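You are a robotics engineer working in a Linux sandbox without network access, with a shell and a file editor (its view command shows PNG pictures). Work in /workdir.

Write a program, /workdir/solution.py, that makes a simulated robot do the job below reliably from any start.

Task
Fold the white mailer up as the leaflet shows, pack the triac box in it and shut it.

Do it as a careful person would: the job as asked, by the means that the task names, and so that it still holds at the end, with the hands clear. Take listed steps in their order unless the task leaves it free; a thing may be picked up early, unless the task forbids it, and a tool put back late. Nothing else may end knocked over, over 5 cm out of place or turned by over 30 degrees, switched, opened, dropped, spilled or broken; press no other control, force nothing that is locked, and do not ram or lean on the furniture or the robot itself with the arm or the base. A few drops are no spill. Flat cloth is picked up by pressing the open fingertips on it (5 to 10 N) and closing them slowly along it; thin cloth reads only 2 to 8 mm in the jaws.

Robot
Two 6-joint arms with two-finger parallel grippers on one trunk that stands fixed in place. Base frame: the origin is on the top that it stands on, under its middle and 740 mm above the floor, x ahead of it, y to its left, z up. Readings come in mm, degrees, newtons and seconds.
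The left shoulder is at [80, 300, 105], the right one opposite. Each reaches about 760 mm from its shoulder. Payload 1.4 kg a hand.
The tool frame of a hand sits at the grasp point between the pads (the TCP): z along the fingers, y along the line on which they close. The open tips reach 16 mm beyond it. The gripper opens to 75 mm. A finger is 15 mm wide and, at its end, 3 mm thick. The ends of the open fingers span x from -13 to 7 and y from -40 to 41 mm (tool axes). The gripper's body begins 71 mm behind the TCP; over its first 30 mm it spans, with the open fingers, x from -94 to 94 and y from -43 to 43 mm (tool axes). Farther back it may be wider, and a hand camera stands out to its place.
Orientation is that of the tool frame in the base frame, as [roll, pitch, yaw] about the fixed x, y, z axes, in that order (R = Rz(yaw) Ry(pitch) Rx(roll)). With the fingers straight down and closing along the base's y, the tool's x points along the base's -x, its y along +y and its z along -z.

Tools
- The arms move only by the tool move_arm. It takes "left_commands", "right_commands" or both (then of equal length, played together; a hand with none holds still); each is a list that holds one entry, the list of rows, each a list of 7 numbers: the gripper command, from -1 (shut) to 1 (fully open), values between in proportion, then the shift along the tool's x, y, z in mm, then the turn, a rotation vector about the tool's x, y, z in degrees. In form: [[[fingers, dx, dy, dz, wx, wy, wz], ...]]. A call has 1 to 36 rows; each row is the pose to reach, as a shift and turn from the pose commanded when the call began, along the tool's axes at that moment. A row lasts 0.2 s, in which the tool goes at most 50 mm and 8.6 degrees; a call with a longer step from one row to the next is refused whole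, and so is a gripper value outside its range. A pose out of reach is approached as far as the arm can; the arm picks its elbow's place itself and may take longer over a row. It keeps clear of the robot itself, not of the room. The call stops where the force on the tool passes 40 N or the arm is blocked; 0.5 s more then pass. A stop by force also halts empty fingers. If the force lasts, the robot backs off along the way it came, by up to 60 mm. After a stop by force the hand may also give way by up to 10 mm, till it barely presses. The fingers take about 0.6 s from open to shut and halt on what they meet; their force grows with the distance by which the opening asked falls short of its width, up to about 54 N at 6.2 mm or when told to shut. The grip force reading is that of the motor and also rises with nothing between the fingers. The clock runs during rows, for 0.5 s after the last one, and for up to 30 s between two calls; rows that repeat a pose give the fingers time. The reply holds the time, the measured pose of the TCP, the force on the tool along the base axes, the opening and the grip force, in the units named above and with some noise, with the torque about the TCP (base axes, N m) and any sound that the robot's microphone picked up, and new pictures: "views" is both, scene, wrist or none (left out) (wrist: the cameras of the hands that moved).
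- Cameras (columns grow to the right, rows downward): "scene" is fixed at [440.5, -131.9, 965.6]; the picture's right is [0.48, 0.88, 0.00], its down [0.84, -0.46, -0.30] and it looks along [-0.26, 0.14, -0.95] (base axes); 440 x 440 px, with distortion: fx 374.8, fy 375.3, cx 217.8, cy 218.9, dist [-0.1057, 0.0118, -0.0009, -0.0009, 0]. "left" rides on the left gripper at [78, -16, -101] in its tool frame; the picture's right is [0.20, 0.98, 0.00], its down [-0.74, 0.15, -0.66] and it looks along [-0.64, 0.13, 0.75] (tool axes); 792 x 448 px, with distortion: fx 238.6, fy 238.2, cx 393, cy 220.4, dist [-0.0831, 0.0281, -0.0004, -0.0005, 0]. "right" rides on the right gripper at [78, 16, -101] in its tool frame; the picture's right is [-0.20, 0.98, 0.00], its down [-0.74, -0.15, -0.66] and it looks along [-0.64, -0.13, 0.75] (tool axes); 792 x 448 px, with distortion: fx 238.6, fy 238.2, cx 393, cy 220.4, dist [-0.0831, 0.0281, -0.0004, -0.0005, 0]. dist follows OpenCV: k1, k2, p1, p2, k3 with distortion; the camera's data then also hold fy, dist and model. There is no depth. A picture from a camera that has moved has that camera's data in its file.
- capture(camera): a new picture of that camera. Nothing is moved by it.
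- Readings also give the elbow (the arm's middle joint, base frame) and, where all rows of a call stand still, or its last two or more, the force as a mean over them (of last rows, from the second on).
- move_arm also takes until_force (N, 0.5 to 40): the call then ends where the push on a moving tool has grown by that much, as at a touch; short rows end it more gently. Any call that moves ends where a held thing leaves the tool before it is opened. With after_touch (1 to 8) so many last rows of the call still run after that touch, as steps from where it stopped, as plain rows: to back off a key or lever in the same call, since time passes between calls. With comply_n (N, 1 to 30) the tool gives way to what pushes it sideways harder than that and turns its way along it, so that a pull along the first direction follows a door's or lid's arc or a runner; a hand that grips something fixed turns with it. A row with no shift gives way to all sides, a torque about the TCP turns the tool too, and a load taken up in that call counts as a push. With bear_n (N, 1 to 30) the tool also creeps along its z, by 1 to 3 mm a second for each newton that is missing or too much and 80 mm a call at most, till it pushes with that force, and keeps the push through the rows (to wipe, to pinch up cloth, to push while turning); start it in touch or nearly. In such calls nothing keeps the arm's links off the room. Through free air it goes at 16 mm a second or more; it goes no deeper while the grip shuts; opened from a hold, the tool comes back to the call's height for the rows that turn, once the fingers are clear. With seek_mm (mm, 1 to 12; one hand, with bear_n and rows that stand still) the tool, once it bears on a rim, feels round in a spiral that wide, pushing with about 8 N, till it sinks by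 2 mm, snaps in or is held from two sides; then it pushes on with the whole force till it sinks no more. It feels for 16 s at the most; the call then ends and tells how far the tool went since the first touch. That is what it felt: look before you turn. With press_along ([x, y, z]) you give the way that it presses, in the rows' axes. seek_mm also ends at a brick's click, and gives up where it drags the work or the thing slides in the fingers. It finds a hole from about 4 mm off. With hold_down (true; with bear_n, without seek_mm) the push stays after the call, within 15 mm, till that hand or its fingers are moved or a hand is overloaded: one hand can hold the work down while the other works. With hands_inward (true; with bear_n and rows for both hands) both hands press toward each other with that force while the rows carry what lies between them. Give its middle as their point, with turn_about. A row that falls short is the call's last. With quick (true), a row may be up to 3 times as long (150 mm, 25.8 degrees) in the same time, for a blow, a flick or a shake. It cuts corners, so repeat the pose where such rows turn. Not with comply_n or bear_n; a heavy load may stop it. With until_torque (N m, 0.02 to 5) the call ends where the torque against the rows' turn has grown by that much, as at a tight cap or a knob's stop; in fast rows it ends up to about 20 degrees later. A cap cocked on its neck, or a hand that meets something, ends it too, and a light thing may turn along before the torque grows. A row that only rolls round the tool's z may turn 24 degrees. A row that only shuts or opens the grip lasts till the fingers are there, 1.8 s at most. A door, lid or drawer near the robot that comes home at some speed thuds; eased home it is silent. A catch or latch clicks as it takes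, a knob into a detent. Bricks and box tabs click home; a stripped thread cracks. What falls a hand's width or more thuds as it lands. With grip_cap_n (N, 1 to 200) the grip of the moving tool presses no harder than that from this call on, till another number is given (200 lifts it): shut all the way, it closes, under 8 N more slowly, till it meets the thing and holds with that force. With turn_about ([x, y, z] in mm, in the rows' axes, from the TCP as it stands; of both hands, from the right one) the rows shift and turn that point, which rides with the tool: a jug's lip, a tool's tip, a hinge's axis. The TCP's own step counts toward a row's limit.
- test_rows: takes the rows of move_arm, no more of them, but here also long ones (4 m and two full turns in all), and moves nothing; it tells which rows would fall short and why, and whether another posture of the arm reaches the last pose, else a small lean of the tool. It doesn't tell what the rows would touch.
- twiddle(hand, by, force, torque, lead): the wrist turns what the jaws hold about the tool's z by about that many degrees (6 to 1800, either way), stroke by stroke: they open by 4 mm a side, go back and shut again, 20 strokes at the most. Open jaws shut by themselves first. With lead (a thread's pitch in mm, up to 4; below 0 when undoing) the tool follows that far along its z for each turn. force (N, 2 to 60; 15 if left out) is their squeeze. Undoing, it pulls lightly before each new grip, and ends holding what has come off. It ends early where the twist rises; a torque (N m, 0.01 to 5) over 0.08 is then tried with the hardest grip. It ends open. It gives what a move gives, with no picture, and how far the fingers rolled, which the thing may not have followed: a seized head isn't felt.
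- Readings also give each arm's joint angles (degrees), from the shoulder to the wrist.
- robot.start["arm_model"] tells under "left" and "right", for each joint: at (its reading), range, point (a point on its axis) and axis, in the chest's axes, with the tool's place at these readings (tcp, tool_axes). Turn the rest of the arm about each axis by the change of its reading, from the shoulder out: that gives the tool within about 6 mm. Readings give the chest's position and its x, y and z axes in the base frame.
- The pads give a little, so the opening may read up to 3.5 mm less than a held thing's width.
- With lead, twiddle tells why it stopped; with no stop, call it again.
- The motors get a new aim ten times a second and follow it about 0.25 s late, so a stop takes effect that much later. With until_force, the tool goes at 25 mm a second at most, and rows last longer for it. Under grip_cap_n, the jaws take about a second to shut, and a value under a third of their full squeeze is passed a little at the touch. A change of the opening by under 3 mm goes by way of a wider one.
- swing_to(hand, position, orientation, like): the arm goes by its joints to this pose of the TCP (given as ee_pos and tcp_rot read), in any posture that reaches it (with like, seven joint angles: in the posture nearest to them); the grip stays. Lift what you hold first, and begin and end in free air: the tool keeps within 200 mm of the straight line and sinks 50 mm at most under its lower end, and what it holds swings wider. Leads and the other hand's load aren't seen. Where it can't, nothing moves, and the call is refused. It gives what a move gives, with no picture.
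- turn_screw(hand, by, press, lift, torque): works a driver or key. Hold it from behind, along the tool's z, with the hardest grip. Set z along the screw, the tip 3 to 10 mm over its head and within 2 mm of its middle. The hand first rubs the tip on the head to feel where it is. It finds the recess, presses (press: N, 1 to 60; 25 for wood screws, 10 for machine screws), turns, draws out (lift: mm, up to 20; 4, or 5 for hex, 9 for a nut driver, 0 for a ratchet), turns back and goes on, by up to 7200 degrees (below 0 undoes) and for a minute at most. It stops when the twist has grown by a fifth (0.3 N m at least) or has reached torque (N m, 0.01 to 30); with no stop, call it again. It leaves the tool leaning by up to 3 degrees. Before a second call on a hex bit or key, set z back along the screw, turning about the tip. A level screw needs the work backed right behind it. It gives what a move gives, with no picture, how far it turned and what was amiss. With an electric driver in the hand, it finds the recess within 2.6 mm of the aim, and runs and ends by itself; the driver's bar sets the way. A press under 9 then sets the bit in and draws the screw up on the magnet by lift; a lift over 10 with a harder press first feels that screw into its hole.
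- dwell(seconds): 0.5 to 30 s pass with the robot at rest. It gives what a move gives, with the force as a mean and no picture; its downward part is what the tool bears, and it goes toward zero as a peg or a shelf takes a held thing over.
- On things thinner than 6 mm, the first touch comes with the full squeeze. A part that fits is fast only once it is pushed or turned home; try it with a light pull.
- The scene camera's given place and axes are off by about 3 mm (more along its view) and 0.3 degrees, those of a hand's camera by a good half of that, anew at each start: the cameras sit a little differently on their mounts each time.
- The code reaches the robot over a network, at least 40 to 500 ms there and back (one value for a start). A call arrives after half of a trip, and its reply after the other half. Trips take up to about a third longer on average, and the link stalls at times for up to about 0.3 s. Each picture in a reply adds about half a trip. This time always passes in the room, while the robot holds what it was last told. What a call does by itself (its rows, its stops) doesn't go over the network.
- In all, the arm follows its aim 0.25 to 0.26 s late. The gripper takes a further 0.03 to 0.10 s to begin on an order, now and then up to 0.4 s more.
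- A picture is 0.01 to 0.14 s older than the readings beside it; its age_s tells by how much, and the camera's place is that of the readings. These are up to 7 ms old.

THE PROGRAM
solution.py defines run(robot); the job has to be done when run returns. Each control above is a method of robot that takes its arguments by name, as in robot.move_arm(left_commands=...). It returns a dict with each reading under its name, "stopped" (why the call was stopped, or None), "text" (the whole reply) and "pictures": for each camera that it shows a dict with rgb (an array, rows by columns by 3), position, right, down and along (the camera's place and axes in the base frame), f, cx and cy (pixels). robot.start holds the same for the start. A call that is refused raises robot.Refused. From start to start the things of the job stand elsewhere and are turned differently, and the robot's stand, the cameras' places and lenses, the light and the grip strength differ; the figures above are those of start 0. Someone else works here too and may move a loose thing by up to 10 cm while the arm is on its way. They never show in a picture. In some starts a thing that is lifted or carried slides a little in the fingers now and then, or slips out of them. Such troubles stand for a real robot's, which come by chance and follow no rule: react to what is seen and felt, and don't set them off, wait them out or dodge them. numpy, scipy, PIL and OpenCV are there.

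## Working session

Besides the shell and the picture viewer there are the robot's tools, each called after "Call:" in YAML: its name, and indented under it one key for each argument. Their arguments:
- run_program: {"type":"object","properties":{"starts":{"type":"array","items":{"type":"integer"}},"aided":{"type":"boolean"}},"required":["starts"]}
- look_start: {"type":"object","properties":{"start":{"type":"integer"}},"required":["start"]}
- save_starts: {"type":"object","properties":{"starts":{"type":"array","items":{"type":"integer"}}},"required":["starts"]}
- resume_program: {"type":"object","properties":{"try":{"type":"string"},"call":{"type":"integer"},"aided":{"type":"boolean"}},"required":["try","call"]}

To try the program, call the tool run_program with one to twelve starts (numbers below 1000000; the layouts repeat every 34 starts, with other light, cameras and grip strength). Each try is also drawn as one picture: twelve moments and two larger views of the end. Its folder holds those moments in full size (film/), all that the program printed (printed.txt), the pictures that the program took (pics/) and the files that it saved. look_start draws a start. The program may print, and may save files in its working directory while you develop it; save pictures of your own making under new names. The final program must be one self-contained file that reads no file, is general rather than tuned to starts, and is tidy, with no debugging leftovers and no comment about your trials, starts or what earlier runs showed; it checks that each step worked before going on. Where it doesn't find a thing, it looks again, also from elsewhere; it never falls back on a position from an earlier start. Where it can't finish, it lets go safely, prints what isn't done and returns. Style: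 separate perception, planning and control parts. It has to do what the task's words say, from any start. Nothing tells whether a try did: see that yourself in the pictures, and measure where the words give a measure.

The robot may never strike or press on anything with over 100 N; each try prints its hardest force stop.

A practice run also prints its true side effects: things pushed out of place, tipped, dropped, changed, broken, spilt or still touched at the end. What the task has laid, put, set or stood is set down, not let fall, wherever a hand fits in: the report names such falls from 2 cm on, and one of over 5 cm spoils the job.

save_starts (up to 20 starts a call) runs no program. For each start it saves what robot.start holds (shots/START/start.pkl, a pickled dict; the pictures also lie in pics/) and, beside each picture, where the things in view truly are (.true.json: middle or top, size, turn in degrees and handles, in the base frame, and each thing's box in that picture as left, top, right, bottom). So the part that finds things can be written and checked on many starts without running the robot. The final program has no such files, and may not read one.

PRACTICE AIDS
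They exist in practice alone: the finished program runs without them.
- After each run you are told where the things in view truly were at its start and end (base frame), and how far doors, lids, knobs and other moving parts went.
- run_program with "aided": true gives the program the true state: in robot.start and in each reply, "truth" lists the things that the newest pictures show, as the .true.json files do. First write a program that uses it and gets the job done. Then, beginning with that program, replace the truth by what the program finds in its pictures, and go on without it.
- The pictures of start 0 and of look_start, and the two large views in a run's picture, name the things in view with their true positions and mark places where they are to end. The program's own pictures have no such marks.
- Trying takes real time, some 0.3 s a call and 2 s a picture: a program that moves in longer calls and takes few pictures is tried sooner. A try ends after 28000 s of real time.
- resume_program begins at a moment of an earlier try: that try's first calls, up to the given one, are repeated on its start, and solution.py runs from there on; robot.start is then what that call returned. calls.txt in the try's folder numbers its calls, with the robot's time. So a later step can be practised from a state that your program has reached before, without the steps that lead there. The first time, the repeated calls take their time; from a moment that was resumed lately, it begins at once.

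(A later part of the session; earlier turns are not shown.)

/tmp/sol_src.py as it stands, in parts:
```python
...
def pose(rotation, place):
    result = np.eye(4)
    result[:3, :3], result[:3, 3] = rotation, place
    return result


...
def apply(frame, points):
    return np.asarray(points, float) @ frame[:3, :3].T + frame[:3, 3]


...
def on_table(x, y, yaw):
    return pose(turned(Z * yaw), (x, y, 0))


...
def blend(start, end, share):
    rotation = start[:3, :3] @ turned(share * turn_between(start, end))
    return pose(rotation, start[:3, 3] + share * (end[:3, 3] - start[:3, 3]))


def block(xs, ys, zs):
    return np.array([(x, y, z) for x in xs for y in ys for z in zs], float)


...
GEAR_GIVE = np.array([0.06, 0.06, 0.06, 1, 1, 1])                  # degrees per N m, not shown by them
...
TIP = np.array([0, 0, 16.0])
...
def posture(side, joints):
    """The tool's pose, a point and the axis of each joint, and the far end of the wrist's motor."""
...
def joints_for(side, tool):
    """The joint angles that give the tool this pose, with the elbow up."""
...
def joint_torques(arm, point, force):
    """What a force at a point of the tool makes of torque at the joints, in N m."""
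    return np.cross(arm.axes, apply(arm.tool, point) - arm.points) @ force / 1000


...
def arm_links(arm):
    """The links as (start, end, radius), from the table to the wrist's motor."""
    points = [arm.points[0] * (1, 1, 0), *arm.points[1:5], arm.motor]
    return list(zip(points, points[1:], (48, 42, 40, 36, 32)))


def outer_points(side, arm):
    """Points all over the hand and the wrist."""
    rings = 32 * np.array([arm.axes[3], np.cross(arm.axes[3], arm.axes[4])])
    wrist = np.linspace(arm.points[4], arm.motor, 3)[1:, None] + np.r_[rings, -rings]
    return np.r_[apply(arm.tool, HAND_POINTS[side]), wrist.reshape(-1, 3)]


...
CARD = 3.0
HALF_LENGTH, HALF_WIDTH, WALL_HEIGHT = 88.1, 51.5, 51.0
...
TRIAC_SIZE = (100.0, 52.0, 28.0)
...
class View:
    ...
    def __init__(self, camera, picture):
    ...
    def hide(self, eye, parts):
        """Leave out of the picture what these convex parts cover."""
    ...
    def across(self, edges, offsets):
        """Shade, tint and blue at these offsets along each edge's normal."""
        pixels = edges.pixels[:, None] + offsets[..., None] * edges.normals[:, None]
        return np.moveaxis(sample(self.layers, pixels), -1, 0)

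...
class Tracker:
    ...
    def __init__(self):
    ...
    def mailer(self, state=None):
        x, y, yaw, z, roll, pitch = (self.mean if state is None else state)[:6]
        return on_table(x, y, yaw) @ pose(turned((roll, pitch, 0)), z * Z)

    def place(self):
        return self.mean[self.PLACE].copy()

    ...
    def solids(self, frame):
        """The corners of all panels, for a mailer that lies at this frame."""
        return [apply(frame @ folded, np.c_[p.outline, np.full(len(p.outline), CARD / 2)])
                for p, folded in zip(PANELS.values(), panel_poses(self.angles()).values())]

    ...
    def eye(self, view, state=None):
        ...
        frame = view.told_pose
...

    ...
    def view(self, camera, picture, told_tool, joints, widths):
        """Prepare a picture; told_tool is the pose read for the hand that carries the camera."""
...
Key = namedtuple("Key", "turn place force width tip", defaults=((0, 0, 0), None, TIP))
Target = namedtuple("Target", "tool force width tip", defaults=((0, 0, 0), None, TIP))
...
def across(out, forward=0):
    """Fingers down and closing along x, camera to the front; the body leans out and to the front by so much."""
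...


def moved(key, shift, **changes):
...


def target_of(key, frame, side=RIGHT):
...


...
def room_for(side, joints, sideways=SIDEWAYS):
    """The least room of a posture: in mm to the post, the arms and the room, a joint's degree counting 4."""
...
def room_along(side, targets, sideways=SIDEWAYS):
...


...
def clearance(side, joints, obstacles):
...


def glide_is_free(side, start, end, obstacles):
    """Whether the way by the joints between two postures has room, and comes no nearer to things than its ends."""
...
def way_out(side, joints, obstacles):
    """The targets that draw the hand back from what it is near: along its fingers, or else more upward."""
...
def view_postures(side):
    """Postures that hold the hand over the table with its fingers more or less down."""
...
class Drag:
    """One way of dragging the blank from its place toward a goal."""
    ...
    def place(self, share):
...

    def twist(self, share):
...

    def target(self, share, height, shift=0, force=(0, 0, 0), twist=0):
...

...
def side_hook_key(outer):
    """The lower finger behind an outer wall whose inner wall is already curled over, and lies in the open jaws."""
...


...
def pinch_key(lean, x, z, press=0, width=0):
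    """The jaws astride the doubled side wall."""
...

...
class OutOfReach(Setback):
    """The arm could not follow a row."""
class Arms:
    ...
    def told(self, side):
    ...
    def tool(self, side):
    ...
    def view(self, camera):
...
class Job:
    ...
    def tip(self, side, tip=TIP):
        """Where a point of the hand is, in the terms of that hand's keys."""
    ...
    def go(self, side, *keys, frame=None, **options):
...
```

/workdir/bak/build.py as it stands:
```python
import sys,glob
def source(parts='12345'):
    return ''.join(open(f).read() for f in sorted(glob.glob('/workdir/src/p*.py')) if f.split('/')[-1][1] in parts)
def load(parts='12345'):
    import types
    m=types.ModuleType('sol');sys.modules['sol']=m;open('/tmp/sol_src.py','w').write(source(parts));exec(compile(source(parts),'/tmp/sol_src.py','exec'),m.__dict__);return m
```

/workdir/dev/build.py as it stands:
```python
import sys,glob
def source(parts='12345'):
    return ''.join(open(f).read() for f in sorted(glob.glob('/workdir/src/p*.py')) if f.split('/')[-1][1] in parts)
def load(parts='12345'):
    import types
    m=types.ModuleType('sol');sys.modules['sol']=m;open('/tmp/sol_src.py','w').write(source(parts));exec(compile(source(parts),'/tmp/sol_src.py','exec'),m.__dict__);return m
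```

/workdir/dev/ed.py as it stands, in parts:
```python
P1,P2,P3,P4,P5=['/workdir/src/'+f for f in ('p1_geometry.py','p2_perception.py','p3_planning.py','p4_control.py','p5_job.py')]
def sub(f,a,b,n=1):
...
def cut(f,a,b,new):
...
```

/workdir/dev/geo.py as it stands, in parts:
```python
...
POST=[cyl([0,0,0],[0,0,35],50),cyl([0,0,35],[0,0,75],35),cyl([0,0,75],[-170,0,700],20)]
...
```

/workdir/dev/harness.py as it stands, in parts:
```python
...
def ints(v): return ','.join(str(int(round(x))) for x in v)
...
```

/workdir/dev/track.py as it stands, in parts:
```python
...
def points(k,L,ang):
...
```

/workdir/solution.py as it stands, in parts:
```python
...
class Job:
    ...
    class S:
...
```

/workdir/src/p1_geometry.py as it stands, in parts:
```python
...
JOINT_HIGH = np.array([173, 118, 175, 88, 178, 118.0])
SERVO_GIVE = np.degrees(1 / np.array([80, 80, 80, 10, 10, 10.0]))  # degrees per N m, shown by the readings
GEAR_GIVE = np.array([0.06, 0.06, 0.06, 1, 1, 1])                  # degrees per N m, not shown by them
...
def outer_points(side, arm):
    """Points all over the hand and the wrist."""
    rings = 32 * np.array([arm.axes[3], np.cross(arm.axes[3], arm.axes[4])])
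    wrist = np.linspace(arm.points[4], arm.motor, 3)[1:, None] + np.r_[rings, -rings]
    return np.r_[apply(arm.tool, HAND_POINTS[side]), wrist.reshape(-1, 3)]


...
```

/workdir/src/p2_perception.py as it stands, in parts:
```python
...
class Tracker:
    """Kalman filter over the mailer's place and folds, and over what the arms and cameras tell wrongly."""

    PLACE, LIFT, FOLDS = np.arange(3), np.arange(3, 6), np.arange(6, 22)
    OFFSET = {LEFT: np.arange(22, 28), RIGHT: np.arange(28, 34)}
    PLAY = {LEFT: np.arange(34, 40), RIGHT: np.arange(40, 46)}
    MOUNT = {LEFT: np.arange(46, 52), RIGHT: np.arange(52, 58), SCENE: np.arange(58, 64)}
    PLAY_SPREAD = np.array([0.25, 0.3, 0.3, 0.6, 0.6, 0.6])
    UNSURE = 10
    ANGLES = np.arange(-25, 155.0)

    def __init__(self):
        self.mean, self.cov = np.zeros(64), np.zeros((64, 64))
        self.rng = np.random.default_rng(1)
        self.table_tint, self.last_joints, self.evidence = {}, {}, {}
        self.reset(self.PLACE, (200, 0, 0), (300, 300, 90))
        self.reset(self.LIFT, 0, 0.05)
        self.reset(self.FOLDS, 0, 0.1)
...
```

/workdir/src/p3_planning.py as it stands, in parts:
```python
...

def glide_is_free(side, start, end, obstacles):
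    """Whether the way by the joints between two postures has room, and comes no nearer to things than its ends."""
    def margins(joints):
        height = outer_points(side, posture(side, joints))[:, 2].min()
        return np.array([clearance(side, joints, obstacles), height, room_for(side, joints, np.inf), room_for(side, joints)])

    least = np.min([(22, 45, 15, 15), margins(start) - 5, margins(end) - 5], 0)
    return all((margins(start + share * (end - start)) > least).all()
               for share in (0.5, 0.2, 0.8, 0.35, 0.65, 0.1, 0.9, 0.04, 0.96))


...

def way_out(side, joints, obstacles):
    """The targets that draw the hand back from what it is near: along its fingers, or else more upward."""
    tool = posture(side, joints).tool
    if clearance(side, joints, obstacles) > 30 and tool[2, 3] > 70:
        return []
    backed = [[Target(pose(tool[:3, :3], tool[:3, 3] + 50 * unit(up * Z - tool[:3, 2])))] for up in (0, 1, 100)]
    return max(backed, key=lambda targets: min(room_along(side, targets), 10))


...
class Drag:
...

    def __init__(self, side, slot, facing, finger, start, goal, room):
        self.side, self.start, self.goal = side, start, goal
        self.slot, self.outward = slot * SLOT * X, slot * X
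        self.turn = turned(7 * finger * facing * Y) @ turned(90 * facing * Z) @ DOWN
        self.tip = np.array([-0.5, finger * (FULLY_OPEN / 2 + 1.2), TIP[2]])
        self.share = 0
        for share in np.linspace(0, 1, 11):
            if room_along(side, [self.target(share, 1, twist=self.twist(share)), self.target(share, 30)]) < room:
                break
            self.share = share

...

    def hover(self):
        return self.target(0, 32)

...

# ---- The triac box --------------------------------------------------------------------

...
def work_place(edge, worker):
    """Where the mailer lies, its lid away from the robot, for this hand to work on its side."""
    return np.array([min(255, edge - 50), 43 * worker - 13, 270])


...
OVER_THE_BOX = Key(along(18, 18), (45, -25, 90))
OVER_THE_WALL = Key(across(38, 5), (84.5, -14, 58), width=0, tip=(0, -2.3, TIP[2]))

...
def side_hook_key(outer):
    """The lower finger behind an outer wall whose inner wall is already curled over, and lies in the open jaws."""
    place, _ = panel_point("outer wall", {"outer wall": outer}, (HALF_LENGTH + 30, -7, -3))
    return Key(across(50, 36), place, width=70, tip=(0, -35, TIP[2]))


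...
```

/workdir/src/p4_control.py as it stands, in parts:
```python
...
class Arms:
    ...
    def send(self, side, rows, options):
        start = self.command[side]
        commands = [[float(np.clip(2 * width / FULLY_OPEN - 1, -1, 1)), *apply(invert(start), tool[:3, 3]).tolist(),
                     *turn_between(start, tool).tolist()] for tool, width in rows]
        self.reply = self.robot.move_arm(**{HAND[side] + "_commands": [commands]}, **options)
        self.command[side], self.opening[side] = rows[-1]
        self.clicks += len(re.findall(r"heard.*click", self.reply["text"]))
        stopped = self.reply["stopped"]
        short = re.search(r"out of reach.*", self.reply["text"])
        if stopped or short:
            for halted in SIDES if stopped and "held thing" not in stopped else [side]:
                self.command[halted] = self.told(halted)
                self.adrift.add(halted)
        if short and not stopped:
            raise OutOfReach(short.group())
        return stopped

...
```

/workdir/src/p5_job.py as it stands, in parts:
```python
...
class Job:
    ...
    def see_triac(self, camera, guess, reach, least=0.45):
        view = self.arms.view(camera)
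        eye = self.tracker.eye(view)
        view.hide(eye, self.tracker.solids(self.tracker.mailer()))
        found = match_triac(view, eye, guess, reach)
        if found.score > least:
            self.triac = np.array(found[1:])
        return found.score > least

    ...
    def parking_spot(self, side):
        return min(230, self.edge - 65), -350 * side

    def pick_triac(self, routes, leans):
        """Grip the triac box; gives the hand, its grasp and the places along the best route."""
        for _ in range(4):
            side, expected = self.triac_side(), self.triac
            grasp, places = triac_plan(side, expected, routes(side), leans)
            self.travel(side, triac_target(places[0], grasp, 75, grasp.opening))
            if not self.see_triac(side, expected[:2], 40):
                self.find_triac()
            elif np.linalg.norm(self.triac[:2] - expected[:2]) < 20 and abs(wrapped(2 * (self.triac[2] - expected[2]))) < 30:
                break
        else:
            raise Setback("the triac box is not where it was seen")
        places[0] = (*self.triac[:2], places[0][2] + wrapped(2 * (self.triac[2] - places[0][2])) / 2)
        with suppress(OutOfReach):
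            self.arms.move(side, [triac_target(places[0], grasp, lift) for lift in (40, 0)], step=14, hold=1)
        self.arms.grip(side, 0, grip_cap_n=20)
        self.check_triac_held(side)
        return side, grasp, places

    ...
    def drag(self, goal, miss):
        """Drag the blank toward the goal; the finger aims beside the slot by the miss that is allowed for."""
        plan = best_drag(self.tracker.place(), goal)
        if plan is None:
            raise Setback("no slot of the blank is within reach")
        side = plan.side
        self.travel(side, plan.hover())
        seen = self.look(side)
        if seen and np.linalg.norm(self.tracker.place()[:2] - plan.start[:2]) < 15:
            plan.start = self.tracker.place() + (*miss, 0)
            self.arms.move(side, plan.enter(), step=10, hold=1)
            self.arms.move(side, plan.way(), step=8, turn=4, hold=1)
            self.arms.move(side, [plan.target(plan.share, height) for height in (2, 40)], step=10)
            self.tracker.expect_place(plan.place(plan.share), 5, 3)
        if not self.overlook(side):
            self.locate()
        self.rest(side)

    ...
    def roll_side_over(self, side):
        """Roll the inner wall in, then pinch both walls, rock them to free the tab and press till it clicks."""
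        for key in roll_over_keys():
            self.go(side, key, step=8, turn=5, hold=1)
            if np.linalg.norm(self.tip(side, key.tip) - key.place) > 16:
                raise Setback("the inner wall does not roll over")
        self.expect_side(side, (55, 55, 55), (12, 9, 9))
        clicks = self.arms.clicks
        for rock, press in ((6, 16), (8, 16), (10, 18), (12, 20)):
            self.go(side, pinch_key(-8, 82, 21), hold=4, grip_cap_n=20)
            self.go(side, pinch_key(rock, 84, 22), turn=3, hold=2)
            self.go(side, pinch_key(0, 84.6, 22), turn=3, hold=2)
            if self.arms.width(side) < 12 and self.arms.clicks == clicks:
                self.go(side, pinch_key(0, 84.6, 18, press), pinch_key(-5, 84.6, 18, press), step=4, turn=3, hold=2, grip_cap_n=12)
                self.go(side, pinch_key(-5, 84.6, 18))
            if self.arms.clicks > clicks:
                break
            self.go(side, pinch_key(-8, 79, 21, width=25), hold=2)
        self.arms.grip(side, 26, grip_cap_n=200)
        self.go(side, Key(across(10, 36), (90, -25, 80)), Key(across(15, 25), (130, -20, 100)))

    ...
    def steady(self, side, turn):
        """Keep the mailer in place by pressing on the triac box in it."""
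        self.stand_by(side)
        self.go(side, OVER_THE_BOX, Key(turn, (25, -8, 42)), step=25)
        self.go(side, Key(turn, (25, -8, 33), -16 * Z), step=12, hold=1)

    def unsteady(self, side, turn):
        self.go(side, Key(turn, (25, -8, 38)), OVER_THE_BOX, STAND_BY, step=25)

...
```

View /workdir/v/o.png

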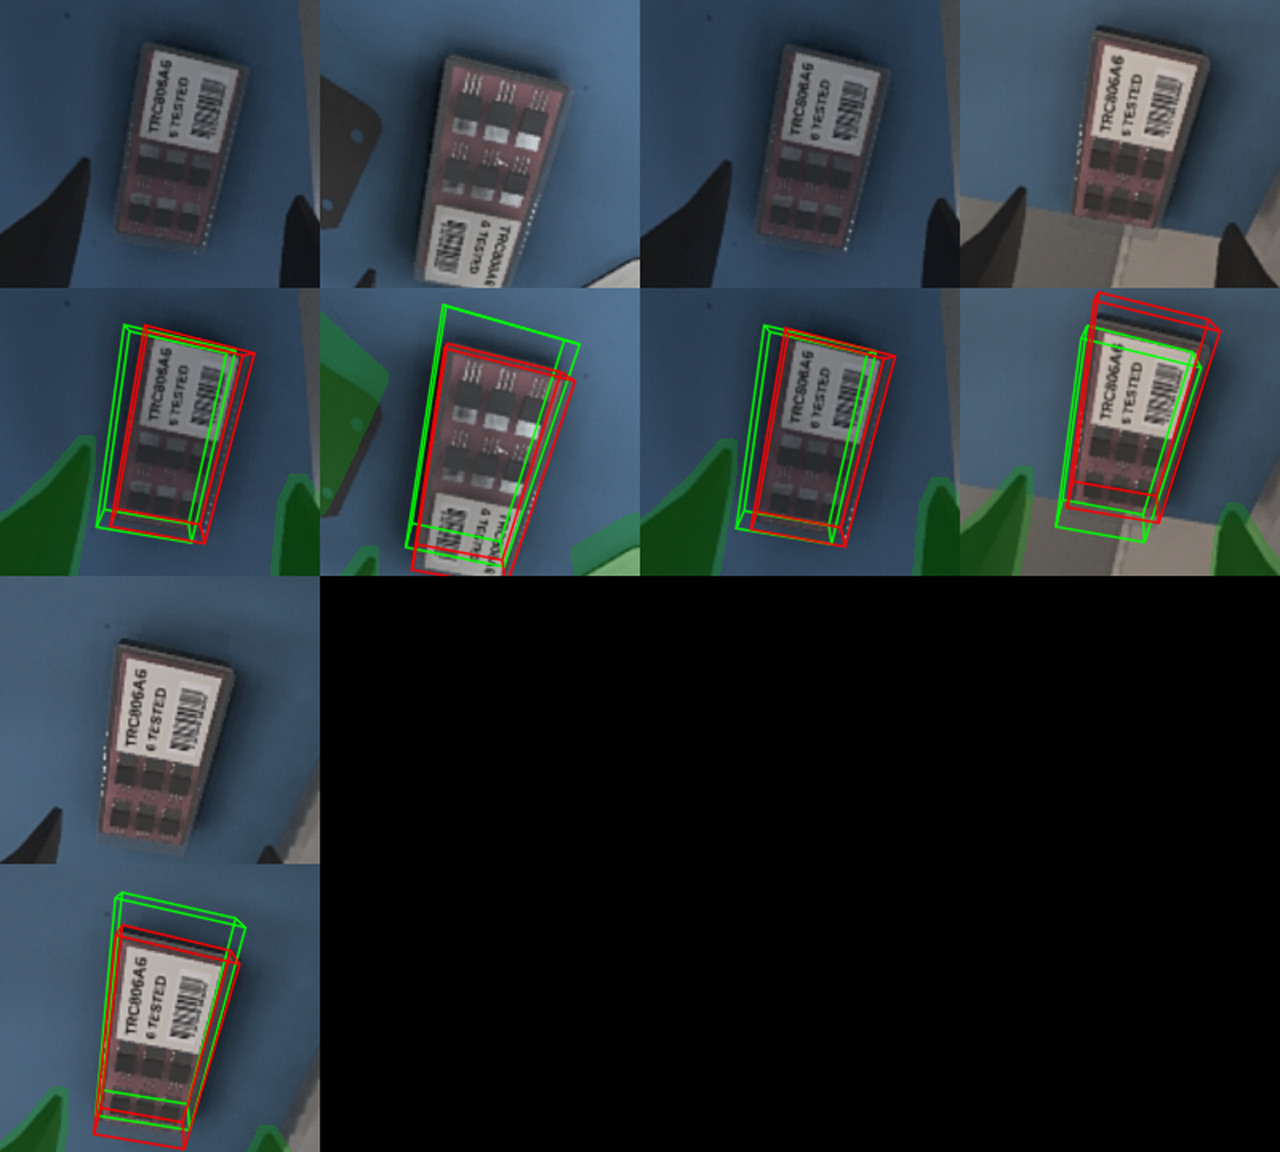

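```bash
cd /workdir; grep "^#37 " -A14 runs/054_start57/replies.txt | cut -c1-260 | head -16; python dev/calls.py 54 start57 35 38 | cut -c1-200; python - <<'E'
import glob,re
for d in sorted(glob.glob('runs/05[014]_*')):
    L=[l for l in open(d+'/out.txt') if 'drag#' in l];s=''
    for l in L:
        m=re.match(r' +drag#(\d+) (\w) (\S+) e(\S+) F(\S+)',l)
        z=int(m[3].split(',')[2])
        if z<20: s+=' %d'%z
        else: s+=';'
    print(d[5:].replace('_start','/'),s,end=' | ')
E
sed -n 15,24p runs/054_start46/out.txt | cut -c1-150
```

```text
#37 2 move_arm clock: 110.8
left_ee_pos: [182.1, 69.8, 23.9]
left_tcp_rot: [-169.3, -0.6, 59.5]
left_force: [-0.9, 0.4, 1.2]
left_torque: [-0.08, -0.05, -0.02]
left_grip_width: 74.7
left_grasp_force: 0.1
left_joint angles: [66.3, 15.7, 0.0, 111.2, 62.1, 84.3, -54.7]
left_elbow: [95.4, 216.7, 359.0]
right_ee_pos: [322.7, -297.4, 150.6]
right_tcp_rot: [-175.7, 7.4, -176.6]
right_force: [0.2, 0.4, 0.8]
right_torque: [-0.01, -0.02, -0.03]
right_grip_width: 74.9
right_grasp_force: 0.2
35 2 capture
36 2 move_arm L [162,-16,27] q[78,28,94,69,87,-77] F[1,-2,4]
37 2 move_arm L [182,70,24] q[66,16,111,62,84,-55] F[-1,0,1]
38 2 move_arm
050/13  1 -2; 1 1; | 050/22  1 -2; 2 0; | 050/27  2 1; | 050/33  1 0; | 050/37  0 -3; | 050/4  2 0; | 050/6  5 -5; | 050/9  2 0; | 051/34  | 051/35  3 -3; 2 -2; 2 -3; 0 -1; -2 -5; | 051/36  2 -1; -2 -5; | 051/42  2 -7; | 051/44  3 -8; 3 -7; 3 -6; | 051/46  0 -2; 1 -5; | 051/49  2 -4; -1 -6; | 051/54  15 | 051/55  2 -2; | 051/59  2 1; | 051/60  0 -1; | 051/62  1 -3; | 054/34  2 -1; -3 -6; | 054/35  0 -1; -2 -5; | 054/45  4 -5; | 054/46  0 -2; 1 -5; | 054/49  2 -3; -1 -6; | 054/52  4 1; 1 1; | 054/54  1 -3; 1 1; | 054/55  2 -3; | 054/57  4 -1 1 -1; | 054/59  1 1; | 054/60  0 -1; | 054/62  1 -4; |  #26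 triac L 230,140,68 217,145,14,67
 #28 triac L 225,142,66 217,145,14,67
   pick_tria#29 L -308,-81,11 e1,0,2 F-1,0,0 w74
Setback at 'make room for the mailer': the triac box is not in the hand
   let_go#33 L -303,-72,55 e-1,-2,-1 F-2,0,-2 w13
 #39 R ok 209/96/0 d2 e1,-2,-1 |
 #42 L ok 201/91/0 d2 e2,-2,-1 |
 #44 triac S 218,232,66 216,229,14,65
 #46 triac L 226,229,62 216,229,14,65
 #49 triac L 225,226,64 216,229,14,65
```

```bash
cd /workdir; ./o 54 start57 | head -8 | cut -c1-200; grep "^#37 " -A32 runs/054_start57/replies.txt | tail -17 | cut -c1-300 | grep -v "^right\|^chest"; python dev/pics.py 54 start57 35 48
```

```text
13:13
== 054_start57
0#0  @207,-138,116 t0
1#19  edge 357.0
2#33  !#37 stopped in row 19 (left hand): the force on the tool passed its l @214,-118,116 t0
Setback at 'slide the mailer to the table's edge': stopped in row 19 (left hand): the force on the tool passed its limit at 40 N (the readings are from after the stop); the commanded pose is now the m
 (#48 d24) @293,33,-179 t0
3#61  L1 lw2 B88 lbe-13 rbe-13 @292,36,-179 t0
left joints allow a turn about the tool's z of: [60.0, -180.0]
stops so far: 1, the hardest at 40 N
stopped in row 19 (left hand): the force on the tool passed its limit at 40 N (the readings are from after the stop); the commanded pose is now the measured one
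#38 2 move_arm clock: 112.0
left_ee_pos: [182.0, 70.1, 24.0]
left_tcp_rot: [-169.3, -0.7, 59.5]
left_force: [-1.0, -0.4, 0.6]
left_mean force: [-0.85, 0.26, 0.57]
left_torque: [0.0, -0.04, 0.01]
left_grip_width: 74.7
left_grasp_force: 0.1
left_joint angles: [66.3, 15.7, 0.0, 111.3, 62.2, 84.3, -54.7]
left_elbow: [95.4, 216.7, 359.0]
```

View /workdir/v/o.png

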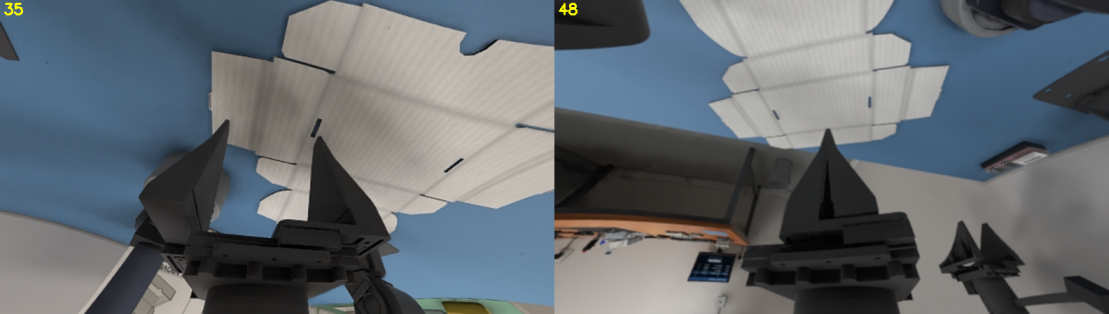

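```bash
cd /workdir; cat dev/dry2.py; cat dev/ed.py; grep -h "out of reach" runs/05[0-4]*/replies.txt | sed 's/.*(row [0-9]*: //; s/;.*//' | sort | uniq -c; grep -h "out of reach" runs/054_start60/replies.txt | head -2
```

```text
import time,sys,os,json,pickle,inspect,re; sys.path.insert(0,'/workdir/dev')
import build; S=build.load(); from sol import *
import geo,harness,base
EDGE={n:345 for n in range(34)}
EDGE.update({n:295 for n in (4,9,11,12,18,21,25,26,28,30)});EDGE.update({n:390 for n in (3,5,13,22)})
WALL=[480,780,686,444,426,440,702,490,680,645,680,720,426,434,490,490,580,484,424,500,580,540,434,440,790,447,435,476,740,582,430,600,490,520]
class Dry:
    class Refused(Exception): pass
    def __init__(s,n):
        s.start=pickle.load(open(f'/workdir/shots/{n}/start.pkl','rb'));T={}
        for c in ('scene','left','right'): T.update({t['name']:t for t in json.load(open(f'/workdir/shots/{n}/pics/000_{c}.true.json'))['things']})
        s.truth=T;s.T={h:base.read(s.start,h) for h in HAND.values()};s.w={h:75 for h in s.T};s.n=0;s.rows=0
    def rep(s):
        r=dict(s.start);s.n+=1;r['text']='heard: click'
        for h in s.T: r[h+'_ee_pos']=s.T[h][:3,3];r[h+'_tcp_rot']=Rotation.from_matrix(s.T[h][:3,:3]).as_euler('xyz',degrees=True);r[h+'_grip_width']=max(s.w[h],50 if s.cap==20 and s.job.angle('outer wall',1 if h=='right' else -1)%80<11 and s.step in(1,9) else 2)
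        return r
    cap=200
    def move_arm(s,**k):
        s.cap=k.get('grip_cap_n',s.cap)
        for h in s.T:
            if h+'_commands' in k:
                rows=np.array(k[h+'_commands'][0]);T0=s.T[h];prev=np.eye(4);s.rows+=len(rows)
                for i,r in enumerate(rows):
                    D=pose(turned(r[4:]),r[1:4]);assert np.linalg.norm(D[:3,3]-prev[:3,3])<50 and np.linalg.norm(turn_between(prev,D))<8.6;prev=D
                    s.T[h]=T0@D;s.w[h]=(r[0]+1)*37.5
                    if i%2==0 or i==len(rows)-1: s.check(h)
        return s.rep()
    def dwell(s,seconds): return s.rep()
    def check(s,h):
        st=[];f=sys._getframe(2)
        while f: st.append(f.f_code.co_name);f=f.f_back
        who=[f for f in st if f not in ('send','play','move','go','glide','grip','<lambda>','approach','travel','rest')][0];side=1 if h=='right' else -1
        if 'glide' in st: who='~'+who
        T=s.true[h]=s.T[h] if 'glide' in st or not s.force else s.goal
        tr=s.job.tracker;out=[]
        q=joints_for(side,s.T[h]);mm=np.minimum(q-JOINT_LOW,JOINT_HIGH-q)
        if mm.min()<5: out.append(('J%d'%(mm.argmin()+1),mm.min()))
        arm=posture(side,joints_for(side,T));C=apply(T,cloud(side,round(s.w[h]/10)*10));tip=apply(invert(T),C)[:,2]>-8
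        y=max(C[:,1].max(),arm.points[3:5,1].max()+40,arm.points[2,1]+np.interp(joints_for(side,s.T[h])[2],(121,149),(55,45)),motor(arm)[:,1].max())
        if y>s.wall: out.append(('wall',s.wall-y))
        x=min((C[:,0]+.25*C[:,2]).min(),arm.points[2,0]+60)
        if x<-75: out.append(('leaflet',x+75))
        on=C[(C[:,0]<s.edge+5)&~tip]
        if len(on) and on[:,2].min()<8: out.append(('table',on[:,2].min()))
        for tag,TT,To in (('',T,s.true),('c',s.T[h],s.T))[:1+s.force]:
            cam=apply(TT,[85,16*side,-110.]);d=np.linalg.norm(cam-[70,-300*side,np.clip(cam[2],0,130)])
            if d<100: out.append((tag+'cam',d))
            CC=apply(TT,cloud(side,round(s.w[h]/10)*10));d=geo.POSTT.query(CC,distance_upper_bound=25)[0].min()
            if d<(12 if tag else 20): out.append((tag+'post',d))
            o=HAND[-side];d=tree(-side,round(s.w[o]/10)*10).query(apply(invert(To[o]),CC),distance_upper_bound=25)[0].min()
            if d<20: out.append((tag+'hands',d))
            A,B=posture(side,joints_for(side,TT)),posture(-side,joints_for(-side,To[o]));MA,MB=motor(A),motor(B)
            d=min(tree(-side,round(s.w[o]/10)*10).query(apply(invert(To[o]),MA),distance_upper_bound=35)[0].min(),cKDTree(MB).query(np.r_[CC,MA],distance_upper_bound=35)[0].min())
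            if d<25: out.append((tag+'motor',d))
            d=geo.POSTT.query(MA,distance_upper_bound=25)[0].min()
            if d<20: out.append((tag+'mpost',d))
            if MA[:,2].min()<20: out.append(('mtable',MA[:,2].min()))
        if 'glide' in st or who in FREE and not s.force:
            PP=panel_poses(tr.angles());M=tr.mailer();L=apply(invert(M),np.r_[C,motor(arm)]);L=L[(abs(L[:,0])<200)&(abs(L[:,1])<250)&(L[:,2]<210)]
            for n in NAMES if len(L) else ():
                d=geo.panel_dist(harness.NAME[n].replace('M','base'),PP[n],L)
                if d<(7 if 'glide' in st else 3): out.append((harness.NAME[n],d))
        if s.job.triac is not None and s.step<9 and who not in('pick_triac','park_triac'):
            d=np.linalg.norm(np.maximum(abs(apply(invert(on_table(*s.job.triac)),C))-[50,26,28],0),axis=1).min()
            if d<8: out.append(('triac',d))
        for k,v in out:
            k=(s.step,who,h[0]+'.'+k)
            if k not in s.found or v<s.found[k][0]: s.found[k]=(v,'%s %d'%(k[2],v)+('@'+harness.ints(s.job.tip(side,TIP,T)) if WHERE else ''))
from functools import lru_cache
from scipy.spatial import cKDTree
WHERE=os.environ.get('W')
@lru_cache(None)
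def cloud(side,w): return np.concatenate([geo.surf(V,6 if n=='tip' else 12) for n,V in geo.hand_parts(HAND[side],w)[0]])
@lru_cache(None)
def tree(side,w): return cKDTree(cloud(side,w))
MOT=geo.surf(geo.cyl([0,0,0],[0,0,100],31),10)
def motor(a):
    z=unit(a.motor-a.points[4]);return MOT@np.array([a.axes[3],np.cross(z,a.axes[3]),z])+a.points[4]
FREE=('raise_front_wall','let_go','put_triac_in')
def dry(n,steps=range(14),edge=None):
    rb=Dry(n);job=rb.job=Job(rb);tr=job.tracker;rb.found={};rb.true=dict(rb.T);rb.force=False;m=rb.truth['white mailer'];b=rb.truth.get('triac box')
    rb.wall=WALL[n]-10;rb.edge=edge or EDGE[n]
    job.locate=lambda:None;tr.mean[:3]=[*m['centre'][:2],m['yaw']];S.sag=lambda side,q:0*q
    job.look=lambda *a,**k:True;ex=tr.expect_fold;tr.expect_fold=lambda n,a,s:ex(n,{86:88,80:88}.get(a,a),min(s,1))
    def fe():
        list(job.tour(LEFT,table_spots((280,400),(-120,220)),1))
        job.rest(LEFT);return edge or EDGE[n]
    job.find_edge=fe
    def see(*a):
        if job.triac is None: job.triac=np.array([*b['centre'][:2],b['yaw']],float)
        return True
    job.see_triac=see;job.tip=lambda side,tip=TIP,T=None:apply(invert(job.frame())@(rb.goal if T is None else T),np.multiply(tip,(1,side,1)))*(side,1,1)
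    dt=S.detour
    def dlog(side,a,b,o):
        t=time.time();r=dt(side,a,b,o)
        if not r and not glide_is_free(side,a,b,o): rb.found[(rb.step,"NOWAY",rb.n)]=(0,harness.ints(job.tip(side,TIP,posture(side,b).tool)))
        if r and 0: rb.found[(rb.step,"via",rb.n)]=(0,"%d %.1fs"%(len(r),time.time()-t))
        return r
    S.detour=dlog
    mv=job.arms.move;last={-1:False,1:False}
    def move(side,ts,**k):
        for t in ts:
            rb.force=bool(np.any(t.force)) or last[side];last[side]=bool(np.any(t.force));rb.goal=t.tool;mv(side,[t],**k)
        rb.force=False
    job.arms.move=move
    for i,(name,f) in enumerate(job.steps()):
        if i>max(steps): break
        rb.step=i
        if i not in steps: rb.check=lambda h:None
        elif 'check' in rb.__dict__: del rb.check;rb.true=dict(rb.T)
        try: f()
        except Setback as e: rb.found[(i,'SETBACK','')]=(0,str(e));break
    print(n,'calls',rb.n,'rows',rb.rows,'; '.join('%d %s %s'%(k[0],k[1][:10],v[1]) for k,v in rb.found.items()),flush=True)
if __name__=='__main__':
    for n in eval(sys.argv[1]): dry(n,eval(sys.argv[2]) if len(sys.argv)>2 else range(14))
P1,P2,P3,P4,P5=['/workdir/src/'+f for f in ('p1_geometry.py','p2_perception.py','p3_planning.py','p4_control.py','p5_job.py')]
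def sub(f,a,b,n=1):
    s=open(f).read(); assert s.count(a)>=1,(f,a); assert n==0 or s.count(a)==n,(f,a,s.count(a)); open(f,'w').write(s.replace(a,b))
def cut(f,a,b,new):
    s=open(f).read();assert s.count(a)==1,(a,s.count(a));i=s.index(a);j=s.index(b,i) if b else len(s);open(f,'w').write(s[:i]+new+s[j:])
      2 joint 4 at its end (1 is at the shoulder)
      2 the arm would meet the other arm
      5 the arm would meet the robot's body
left hand out of reach, approached as far as the arm can: row 14 (row 14: the arm would meet the robot's body; short by 5.0 mm and 1.0 degrees)
```

```bash
cd /workdir; export OMP_NUM_THREADS=1; cp -r src bak/src_054; python - <<'E'
import sys; sys.path.insert(0,'dev')
from ed import *
cut(P3,'def glide_is_free(','def way_out(','''def glide_risk(side, start, end, obstacles):
    """By how much the way by the joints between two postures has less room than is wanted.

    Where an end has less itself, that will do near it, but the way has to lead away from the things.
    """
    def margins(joints):
        height = outer_points(side, posture(side, joints))[:, 2].min()
        return np.array([clearance(side, joints, obstacles), height, room_for(side, joints, np.inf), room_for(side, joints)])

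    length = np.linalg.norm((end - start) * JOINT_LEVERS)
    growth = np.array([0.12 * length, 0, 0, 0])
    at_start, at_end, risk = margins(start) - 5, margins(end) - 5, 0
    for share in sorted(np.linspace(0, 1, int(length / 35) + 3)[1:-1], key=lambda share: abs(share - 0.5)):
        wanted = np.min([(22, 45, 15, 15), at_start + share * growth, at_end + (1 - share) * growth], 0)
        risk = max(risk, *(wanted - margins(start + share * (end - start))))
        if risk > 15:
            return 50
    return risk


def detour(side, start, end, obstacles):
    """The targets to pass on a glide between two postures, on a free way or else the one with the most room."""
    if not glide_risk(side, start, end, obstacles):
        return []
    backed = [joints_for(side, posture(side, joints).tool @ pose(np.eye(3), -way * Z))
              for joints in (start, end) for way in (40, 90, 150)]
    stops = [joints for joints in backed if room_for(side, joints) > 15]
    stops += [joints for joints in view_postures(side)[0] if clearance(side, joints, obstacles) > 30]
    nodes = np.array([start, end] + stops)
    cost = (((nodes[:, None] - nodes) * JOINT_LEVERS) ** 2).sum(2) + 125 ** 2
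    risks = {}

    def risk(*leg):
        if leg not in risks:
            risks[leg] = glide_risk(side, *nodes[list(leg)], obstacles)
            cost[leg] += 1e5 * risks[leg]
        return risks[leg]

    best = np.inf, [0, 1]
    for _ in range(120):
        preceding, way, known = dijkstra(cost, indices=0, return_predecessors=True)[1], [1], len(risks)
        while way[0]:
            way.insert(0, preceding[way[0]])
        best = min(best, (max(map(risk, way, way[1:])), way), key=lambda choice: choice[0])
        if not best[0] or len(risks) == known:
            break
    way = best[1]
    for node in way[1:-1]:
        if not risk(way[way.index(node) - 1], way[way.index(node) + 1]):
            way.remove(node)
    return [Target(posture(side, nodes[node]).tool) for node in way[1:-1]]


''')
sub(P1,'''SERVO_GIVE =''','''JOINT_LEVERS = np.array([5, 5, 4, 2.7, 2.7, 1.6])                  # about how far a degree moves the hand
SERVO_GIVE =''')
sub(P1,'''    """Points all over the hand and the wrist."""
    rings = 32 * np.array([arm.axes[3], np.cross(arm.axes[3], arm.axes[4])])
    wrist = np.linspace(arm.points[4], arm.motor, 3)[1:, None] + np.r_[rings, -rings]
''','''    """Points all over the hand and the wrist."""
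    rings = 32 * np.array([arm.axes[3], np.cross(arm.axes[3], arm.axes[4])])
    wrist = np.linspace(arm.points[4], arm.motor, 3)[1:, None] + np.r_[rings, -rings]
''')
# dry run
sub('/workdir/dev/dry2.py','''        if not r and not glide_is_free(side,a,b,o): rb.found[(rb.step,"NOWAY",rb.n)]=(0,harness.ints(job.tip(side,TIP,posture(side,b).tool)))
''','''        dt_=time.time()-t;rb.cpu+=dt_;q=[a]+[joints_for(side,x.tool) for x in r]+[b];k=max(glide_risk(side,u,v,o) for u,v in zip(q,q[1:]))
        if k>0.01 or dt_>3: rb.found[(rb.step,"RISK",rb.n)]=(0,'%s%.0f %.0fs '%('.RL'[side],k,dt_)+harness.ints(job.tip(side,TIP,posture(side,a).tool))+'>'+harness.ints(job.tip(side,TIP,posture(side,b).tool)))
''')
sub('/workdir/dev/dry2.py','''    dt=S.detour
''','''    dt=S.detour0=getattr(S,'detour0',S.detour);rb.cpu=0
''')
sub('/workdir/dev/dry2.py',"""'rows',rb.rows,""","""'rows',rb.rows,'cpu',int(rb.cpu),""")
sub('/workdir/dev/dry2.py',"""else range(14))""","""else range(14),int(os.environ.get('EDGE',0)))""")
E
(W=1 EDGE=287 python dev/dry2.py "[26]" & W=1 python dev/dry2.py "[0]"; wait)
```

```text
26 calls 656 rows 5594 cpu 25 1 ~pick_tria l.wall -8@-290,24,84; 1 pick_triac l.wall -7@-290,24,72; 1 park_triac l.cam 93@-453,-185,8; 4 hold_floor r.cpost 8@0,-5,1; 4 push_wall_ l.cmotor 8@24,70,29; 4 push_wall_ l.hands 13@24,70,29; 4 crease_wal l.hands 11@20,70,25; 4 crease_wal l.cmotor 10@22,70,28; 5 move_holde r.ccam 88@40,-52,26; 5 fold_ear l.wall -1@106,14,70; 6 move_holde r.ccam 88@40,-52,26; 6 roll_side_ l.motor 11@82,-7,21; 6 roll_side_ l.cmotor 18@82,-7,21; 7 move_holde r.ccam 93@40,-52,26; 7 ~fold_ear r.cam 86@137,-73,59; 7 fold_ear r.cam 90@143,-78,31; 7 RISK R0 1s 106,14,70>140,-20,120; 8 roll_side_ r.motor 13@82,-7,21; 8 roll_side_ r.cmotor 13@80,-7,24; 9 pick_triac l.cam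 75@320,-15,9; 9 put_triac_ l.cam 76@320,-15,18; 12 steady l.ccam 94@25,-8,33; 12 bend_flap r.hands 11@45,78,140; 13 ~press_sid l.cam 87@125,-28,96
0 calls 690 rows 5796 cpu 25 4 push_wall_ l.cmotor 6@24,70,29; 4 push_wall_ l.hands 13@24,70,29; 4 crease_wal l.hands 11@20,70,25; 4 crease_wal l.cmotor 11@22,70,28; 6 roll_side_ l.motor 15@82,-7,21; 6 roll_side_ l.cmotor 24@82,-7,21; 7 ~fold_ear r.cam 98@137,-74,58; 8 roll_side_ r.motor 18@82,-7,21; 8 roll_side_ r.cmotor 18@80,-7,24; 9 pick_triac l.cam 82@320,-25,9; 9 put_triac_ l.cam 83@320,-25,18; 12 bend_flap r.hands 11@45,78,140
```

```bash
cd /workdir; export OMP_NUM_THREADS=1; cat > /tmp/t1.py <<'E'
import sys; sys.path.insert(0,'/workdir/dev')
import build; S=build.load(); from sol import *
from harness import ints
import geo
def cmd(side,t):
    q=joints_for(side,t.tool);return q+joint_torques(posture(side,q),t.tip,t.force)*(SERVO_GIVE+GEAR_GIVE)
def info(side,q):
    a=posture(side,q);P=outer_points(side,a);out=[]
    for s,e,r in [*POST,*arm_links(a)[:2]]:
        sp=np.subtract(e,s);sh=np.clip((P-s)@sp/(sp@sp),0,1);d=np.linalg.norm(P-s-np.outer(sh,sp),axis=1)-r;out.append(d.min())
    return 'q'+ints(q)+' d'+ints(out)+' cam'+ints(apply(a.tool,(85,16*side,-110)))+' motor'+ints(a.motor)+' minz%d minx%d'%(P[:,2].min(),P[:,0].min())+' tip'+ints(a.tool[:3,3])
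for side,pl in ((-1,(236,-59,-90)),(-1,(245,-56,-90)),(-1,(255,-56,-90)),(1,(237,30,-90)),(1,(255,30,-90))):
    for k in (pinch_key(0,84.6,18,16),pinch_key(-5,84.6,18,16),pinch_key(-5,84.6,18,20)):
        print(side,pl[0],info(side,cmd(side,target_of(k,on_table(*pl),side))))
for o in (44,60):
    for k in (moved(side_hook_key(o),(40,0,25)),side_hook_key(o)): print(o,info(-1,cmd(-1,target_of(k,on_table(243,-56,-90),-1))))
E
python /tmp/t1.py; python dev/calls.py 54 start60 231 234 | cut -c1-200; grep -n "side_hook_key\|def t_side" -r dev/*.py | head -3
```

```text
-1 236 q70,9,126,43,117,66 d-7,5,29,157,163 cam61,40,53 motor187,-57,164 minz-21 minx33 tip186,61,-7
-1 236 q71,13,121,46,118,67 d-9,4,28,171,177 cam63,25,52 motor187,-76,159 minz-21 minx36 tip188,49,-6
-1 236 q71,14,122,47,116,68 d-14,-1,26,166,172 cam58,30,49 motor186,-74,148 minz-30 minx30 tip180,55,-14
-1 245 q69,9,127,42,116,64 d1,14,37,157,163 cam69,44,52 motor198,-52,164 minz-22 minx41 tip193,65,-8
-1 245 q70,13,122,45,117,65 d-1,13,36,171,177 cam71,29,52 motor198,-72,160 minz-21 minx44 tip196,53,-7
-1 245 q70,14,122,46,116,65 d-6,8,33,165,171 cam65,34,49 motor197,-69,149 minz-30 minx38 tip187,60,-14
-1 255 q67,9,126,41,116,62 d9,22,45,160,166 cam78,44,52 motor210,-51,165 minz-23 minx50 tip202,65,-9
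-1 255 q68,13,121,44,117,63 d8,21,45,174,178 cam80,30,52 motor210,-70,161 minz-23 minx53 tip205,53,-8
-1 255 q68,14,122,45,115,63 d3,16,41,168,174 cam74,35,49 motor209,-67,149 minz-32 minx46 tip196,61,-15
1 237 q68,3,133,41,116,64 d12,23,42,130,136 cam61,-69,55 motor191,25,168 minz-19 minx35 tip185,-90,-5
1 237 q69,7,128,44,117,65 d4,16,36,144,150 cam63,-55,55 motor190,45,164 minz-18 minx37 tip188,-78,-3
1 237 q69,8,129,45,116,65 d3,14,35,138,144 cam57,-60,53 motor189,42,154 minz-26 minx32 tip179,-85,-10
1 255 q65,4,132,40,115,60 d24,35,54,136,142 cam76,-71,55 motor213,22,169 minz-21 minx50 tip200,-92,-7
1 255 q66,8,127,43,117,61 d17,30,50,150,156 cam79,-57,55 motor213,42,165 minz-20 minx53 tip203,-80,-5
1 255 q66,9,128,43,115,61 d16,28,48,144,150 cam73,-62,53 motor212,39,154 minz-29 minx47 tip194,-87,-13
44 q42,-44,165,1,86,61 d85,84,97,51,57 cam93,104,117 motor203,172,268 minz56 minx67 tip227,84,79
44 q52,-27,166,-17,95,67 d47,51,67,65,71 cam93,64,92 motor197,126,243 minz31 minx67 tip227,44,54
60 q43,-44,163,2,87,62 d84,81,95,58,64 cam93,98,123 motor202,166,274 minz62 minx67 tip227,78,85
60 q53,-27,164,-15,96,67 d47,48,64,72,78 cam93,58,98 motor196,120,249 minz37 minx67 tip227,38,60
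231 6 move_arm L [224,72,122] q[41,-8,115,67,53,-106] F[-1,0,0]
232 6 capture
233 6 move_arm L [225,78,70] q[45,-38,161,3,87,48] F[0,0,-2] R [194,-106,41] q[42,-27,149,27,62,-40] F[0,0,1]
234 6 move_arm
```

```bash
cd /workdir; export OMP_NUM_THREADS=1; python - <<'E'
import sys; sys.path.insert(0,'dev')
from ed import *
# work place, hook
sub(P3,"min(255, edge - 50), 43","min(255, edge - 36), 43")
sub(P3,"return Key(across(50, 36), place, width=70","return Key(across(30, 36), place, width=70")
sub(P3,"(HALF_LENGTH + 30, -7, -3)","(HALF_LENGTH + 27, -7, -3)")
# drag: no pressing beyond the table's edge
sub(P3,'''    def __init__(self, side, slot, facing, finger, start, goal, room):
        self.side, self.start, self.goal = side, start, goal''','''    def __init__(self, side, slot, facing, finger, start, goal, edge, room):
        self.side, self.start, self.goal, self.edge = side, start, goal, edge''')
cut(P3,'''    def hover(self):''','''# ---- The triac box''','''    def backed(self, share):
        """Whether the table lies under the slot; else a finger that presses down gets wedged in it."""
        return apply(on_table(*self.place(share)), self.slot)[0] < self.edge - 15

    def hover(self):
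        return self.target(0, 32)

    def enter(self):
        press, height = (3, 2) if self.backed(0) else (0.6, 1)
        return [self.target(0, 8, -2), self.target(0, height + 1, -2, -press * Z),
                *(self.target(0, height, shift, press * (0.8 * self.outward - Z)) for shift in (0, 2, 4))]

    def way(self):
        targets = []
        for share in np.linspace(0, self.share, 25)[1:]:
            step = self.target(share, 1).tool[:3, 3] - self.target(share - 0.01, 1).tool[:3, 3]
            pull = 2 * step / (np.linalg.norm(step) + 0.1) - (0.3 + 2.2 * self.backed(share)) * Z
            targets.append(self.target(share, 1, twist=self.twist(share))._replace(force=pull))
        return targets + [self.target(self.share, 1, force=-2 * self.backed(self.share) * Z)]

    def merit(self):
        room = room_along(self.side, [self.target(share, 1) for share in (0, self.share / 2, self.share)])
        return 1000 * self.share + min(80, room) + 30 * self.backed(0) + 30 * self.backed(self.share)


def best_drag(start, goal, edge):
    """The drag that gets farthest with room to spare; None if there is none."""
    for room in (24, 18, 10):
        best = max((Drag(side, slot, facing, finger, start, goal, edge, room)
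                    for side in SIDES for slot in SIDES for facing in SIDES for finger in SIDES), key=Drag.merit)
        if best.share:
            return best
    return None


''')
sub(P5,"best_drag(self.tracker.place(), goal)","best_drag(self.tracker.place(), goal, self.edge)")
# command after a row that fell short
cut(P4,'''        short = re.search(r"out of reach.*"''','''        return stopped''','''        short = re.search(r"out of reach.*?row (\\d+).*?(?:short by ([\\d.]+) mm.*)?$", self.reply["text"], re.MULTILINE)
        if stopped:
            for halted in [side] if "held thing" in stopped else SIDES:
                self.command[halted] = self.told(halted)
                self.adrift.add(halted)
        elif short:
            (reached, _), (asked, self.opening[side]) = ([(start, 0)] + rows)[int(short[1]) - 1:][:2]
            length = np.linalg.norm(asked[:3, 3] - reached[:3, 3]) + 1e-9
            self.command[side] = blend(asked, reached, min(float(short[2] or 0) / length, 1))
            self.adrift.add(side)
            raise OutOfReach(short[0])
''')
sub(P5,'''                self.go(side, pinch_key(0, 84.6, 18, press), pinch_key(-5, 84.6, 18, press), step=4, turn=3, hold=2, grip_cap_n=12)
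''','''                with suppress(OutOfReach):
                    self.go(side, *(pinch_key(lean, 84.6, 18, press) for lean in (0, -5)),
                            step=4, turn=3, hold=2, grip_cap_n=12)
''')
# steadying nearer the middle
sub(P3,'''OVER_THE_WALL =''','''ON_THE_TRIAC = np.array([14, -4, CARD + TRIAC_SIZE[2] + 2])
OVER_THE_WALL =''')
sub(P5,"Key(turn, (25, -8, 42)), step=25","Key(turn, ON_THE_TRIAC + 9 * Z), step=25")
sub(P5,"Key(turn, (25, -8, 33), -16 * Z)","Key(turn, ON_THE_TRIAC, -16 * Z)")
sub(P5,"Key(turn, (25, -8, 38)), OVER","Key(turn, ON_THE_TRIAC + 5 * Z), OVER")
# triac: not at the table's edge
sub(P5,"view.hide(eye, self.tracker.solids(self.tracker.mailer()))","""beyond_edge = block((self.edge - 4, self.edge + 150), (-700, 0, 700), (0,))
        view.hide(eye, [*self.tracker.solids(self.tracker.mailer()), beyond_edge])""")
sub(P5,"min(230, self.edge - 65)","min(230, self.edge - 80)")
# sweep
sub(P2,"ANGLES = np.arange(-25, 155.0)","ANGLES = np.arange(-25, 115.0)")
E
grep -h "out of reach" runs/05[0-4]*/replies.txt | sort -u | head -12 | cut -c1-250; python /tmp/t1.py | tail -4; cat dev/t_track.py
```

```text
left hand out of reach, approached as far as the arm can: row 1 (row 1: the arm would meet the other arm; short by 11.0 mm and 3.0 degrees)
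left hand out of reach, approached as far as the arm can: row 14 (row 14: the arm would meet the robot's body; short by 5.0 mm and 1.0 degrees)
left hand out of reach, approached as far as the arm can: row 3 (row 3: the arm would meet the robot's body; short by 6.0 mm and 5.0 degrees)
left hand out of reach, approached as far as the arm can: row 5 (row 5: the arm would meet the other arm; short by 24.0 mm and 4.0 degrees)
left hand out of reach, approached as far as the arm can: row 6 (row 6: the arm would meet the robot's body; short by 10.0 mm and 0.0 degrees)
right hand out of reach, approached as far as the arm can: row 2 (row 2: joint 4 at its end (1 is at the shoulder); short by 7.0 mm and 1.0 degrees)
right hand out of reach, approached as far as the arm can: row 3 (row 3: the arm would meet the robot's body; short by 3.0 mm and 0.0 degrees)
right hand out of reach, approached as far as the arm can: row 3 (row 3: the arm would meet the robot's body; short by 5.0 mm and 0.0 degrees)
right hand out of reach, approached as far as the arm can: row 7 (row 7: joint 4 at its end (1 is at the shoulder); short by 12.0 mm and 0.0 degrees)
44 q55,-30,150,16,104,59 d67,62,76,107,110 cam93,76,113 motor206,92,279 minz51 minx67 tip227,71,71
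44 q61,-17,149,6,109,64 d33,38,54,123,126 cam93,36,88 motor200,46,252 minz26 minx67 tip227,31,46
60 q56,-29,148,17,105,60 d67,62,74,114,116 cam93,71,118 motor205,86,284 minz57 minx67 tip227,66,76
60 q62,-16,147,7,109,64 d34,36,52,129,132 cam93,31,93 motor200,41,257 minz32 minx67 tip227,26,51
"""t_track.py glob  - replay statistics"""
import sys,time; sys.path.insert(0,'/workdir/dev')
from rp import *
from multiprocessing import Pool
def one(d):
    no=0;n=0;big=[];errs=[];t0=time.time();last=None
    for kind,k,tr,view,t,x in replay(d,log=False):
        if kind!='done' or k==last: continue
        n+=1;no+=not x;last=k if x else None
        if k<15: continue
        A=tr.angles();sp=tr.spreads()
        for m in HINGES:
            if m in t['fresh'] and sp[m]<6 and not ('ear' in m and A[m.split()[0]+' outer wall']>60):
                e=A[m]-t[m];errs.append(abs(e))
                if abs(e)>7: big.append((NAME[m],k,round(e)))
    g={}
    for m,k,e in big: g.setdefault(m,[]).append((k,e))
    return '%s n%d no%d mean%.2f big%d %.0fs %s'%(d.split('/')[-1],n,no,np.mean(errs),len(big),time.time()-t0,' '.join('%s#%d-%d:%+d(%d)'%(m,v[0][0],v[-1][0],max((e for _,e in v),key=abs),len(v)) for m,v in g.items()))
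if __name__=='__main__':
    with Pool(2) as p:
        for r in p.imap(one,sorted(sum([glob.glob('/workdir/runs/'+a) for a in sys.argv[1:]],[]))): print(r,flush=True)
```

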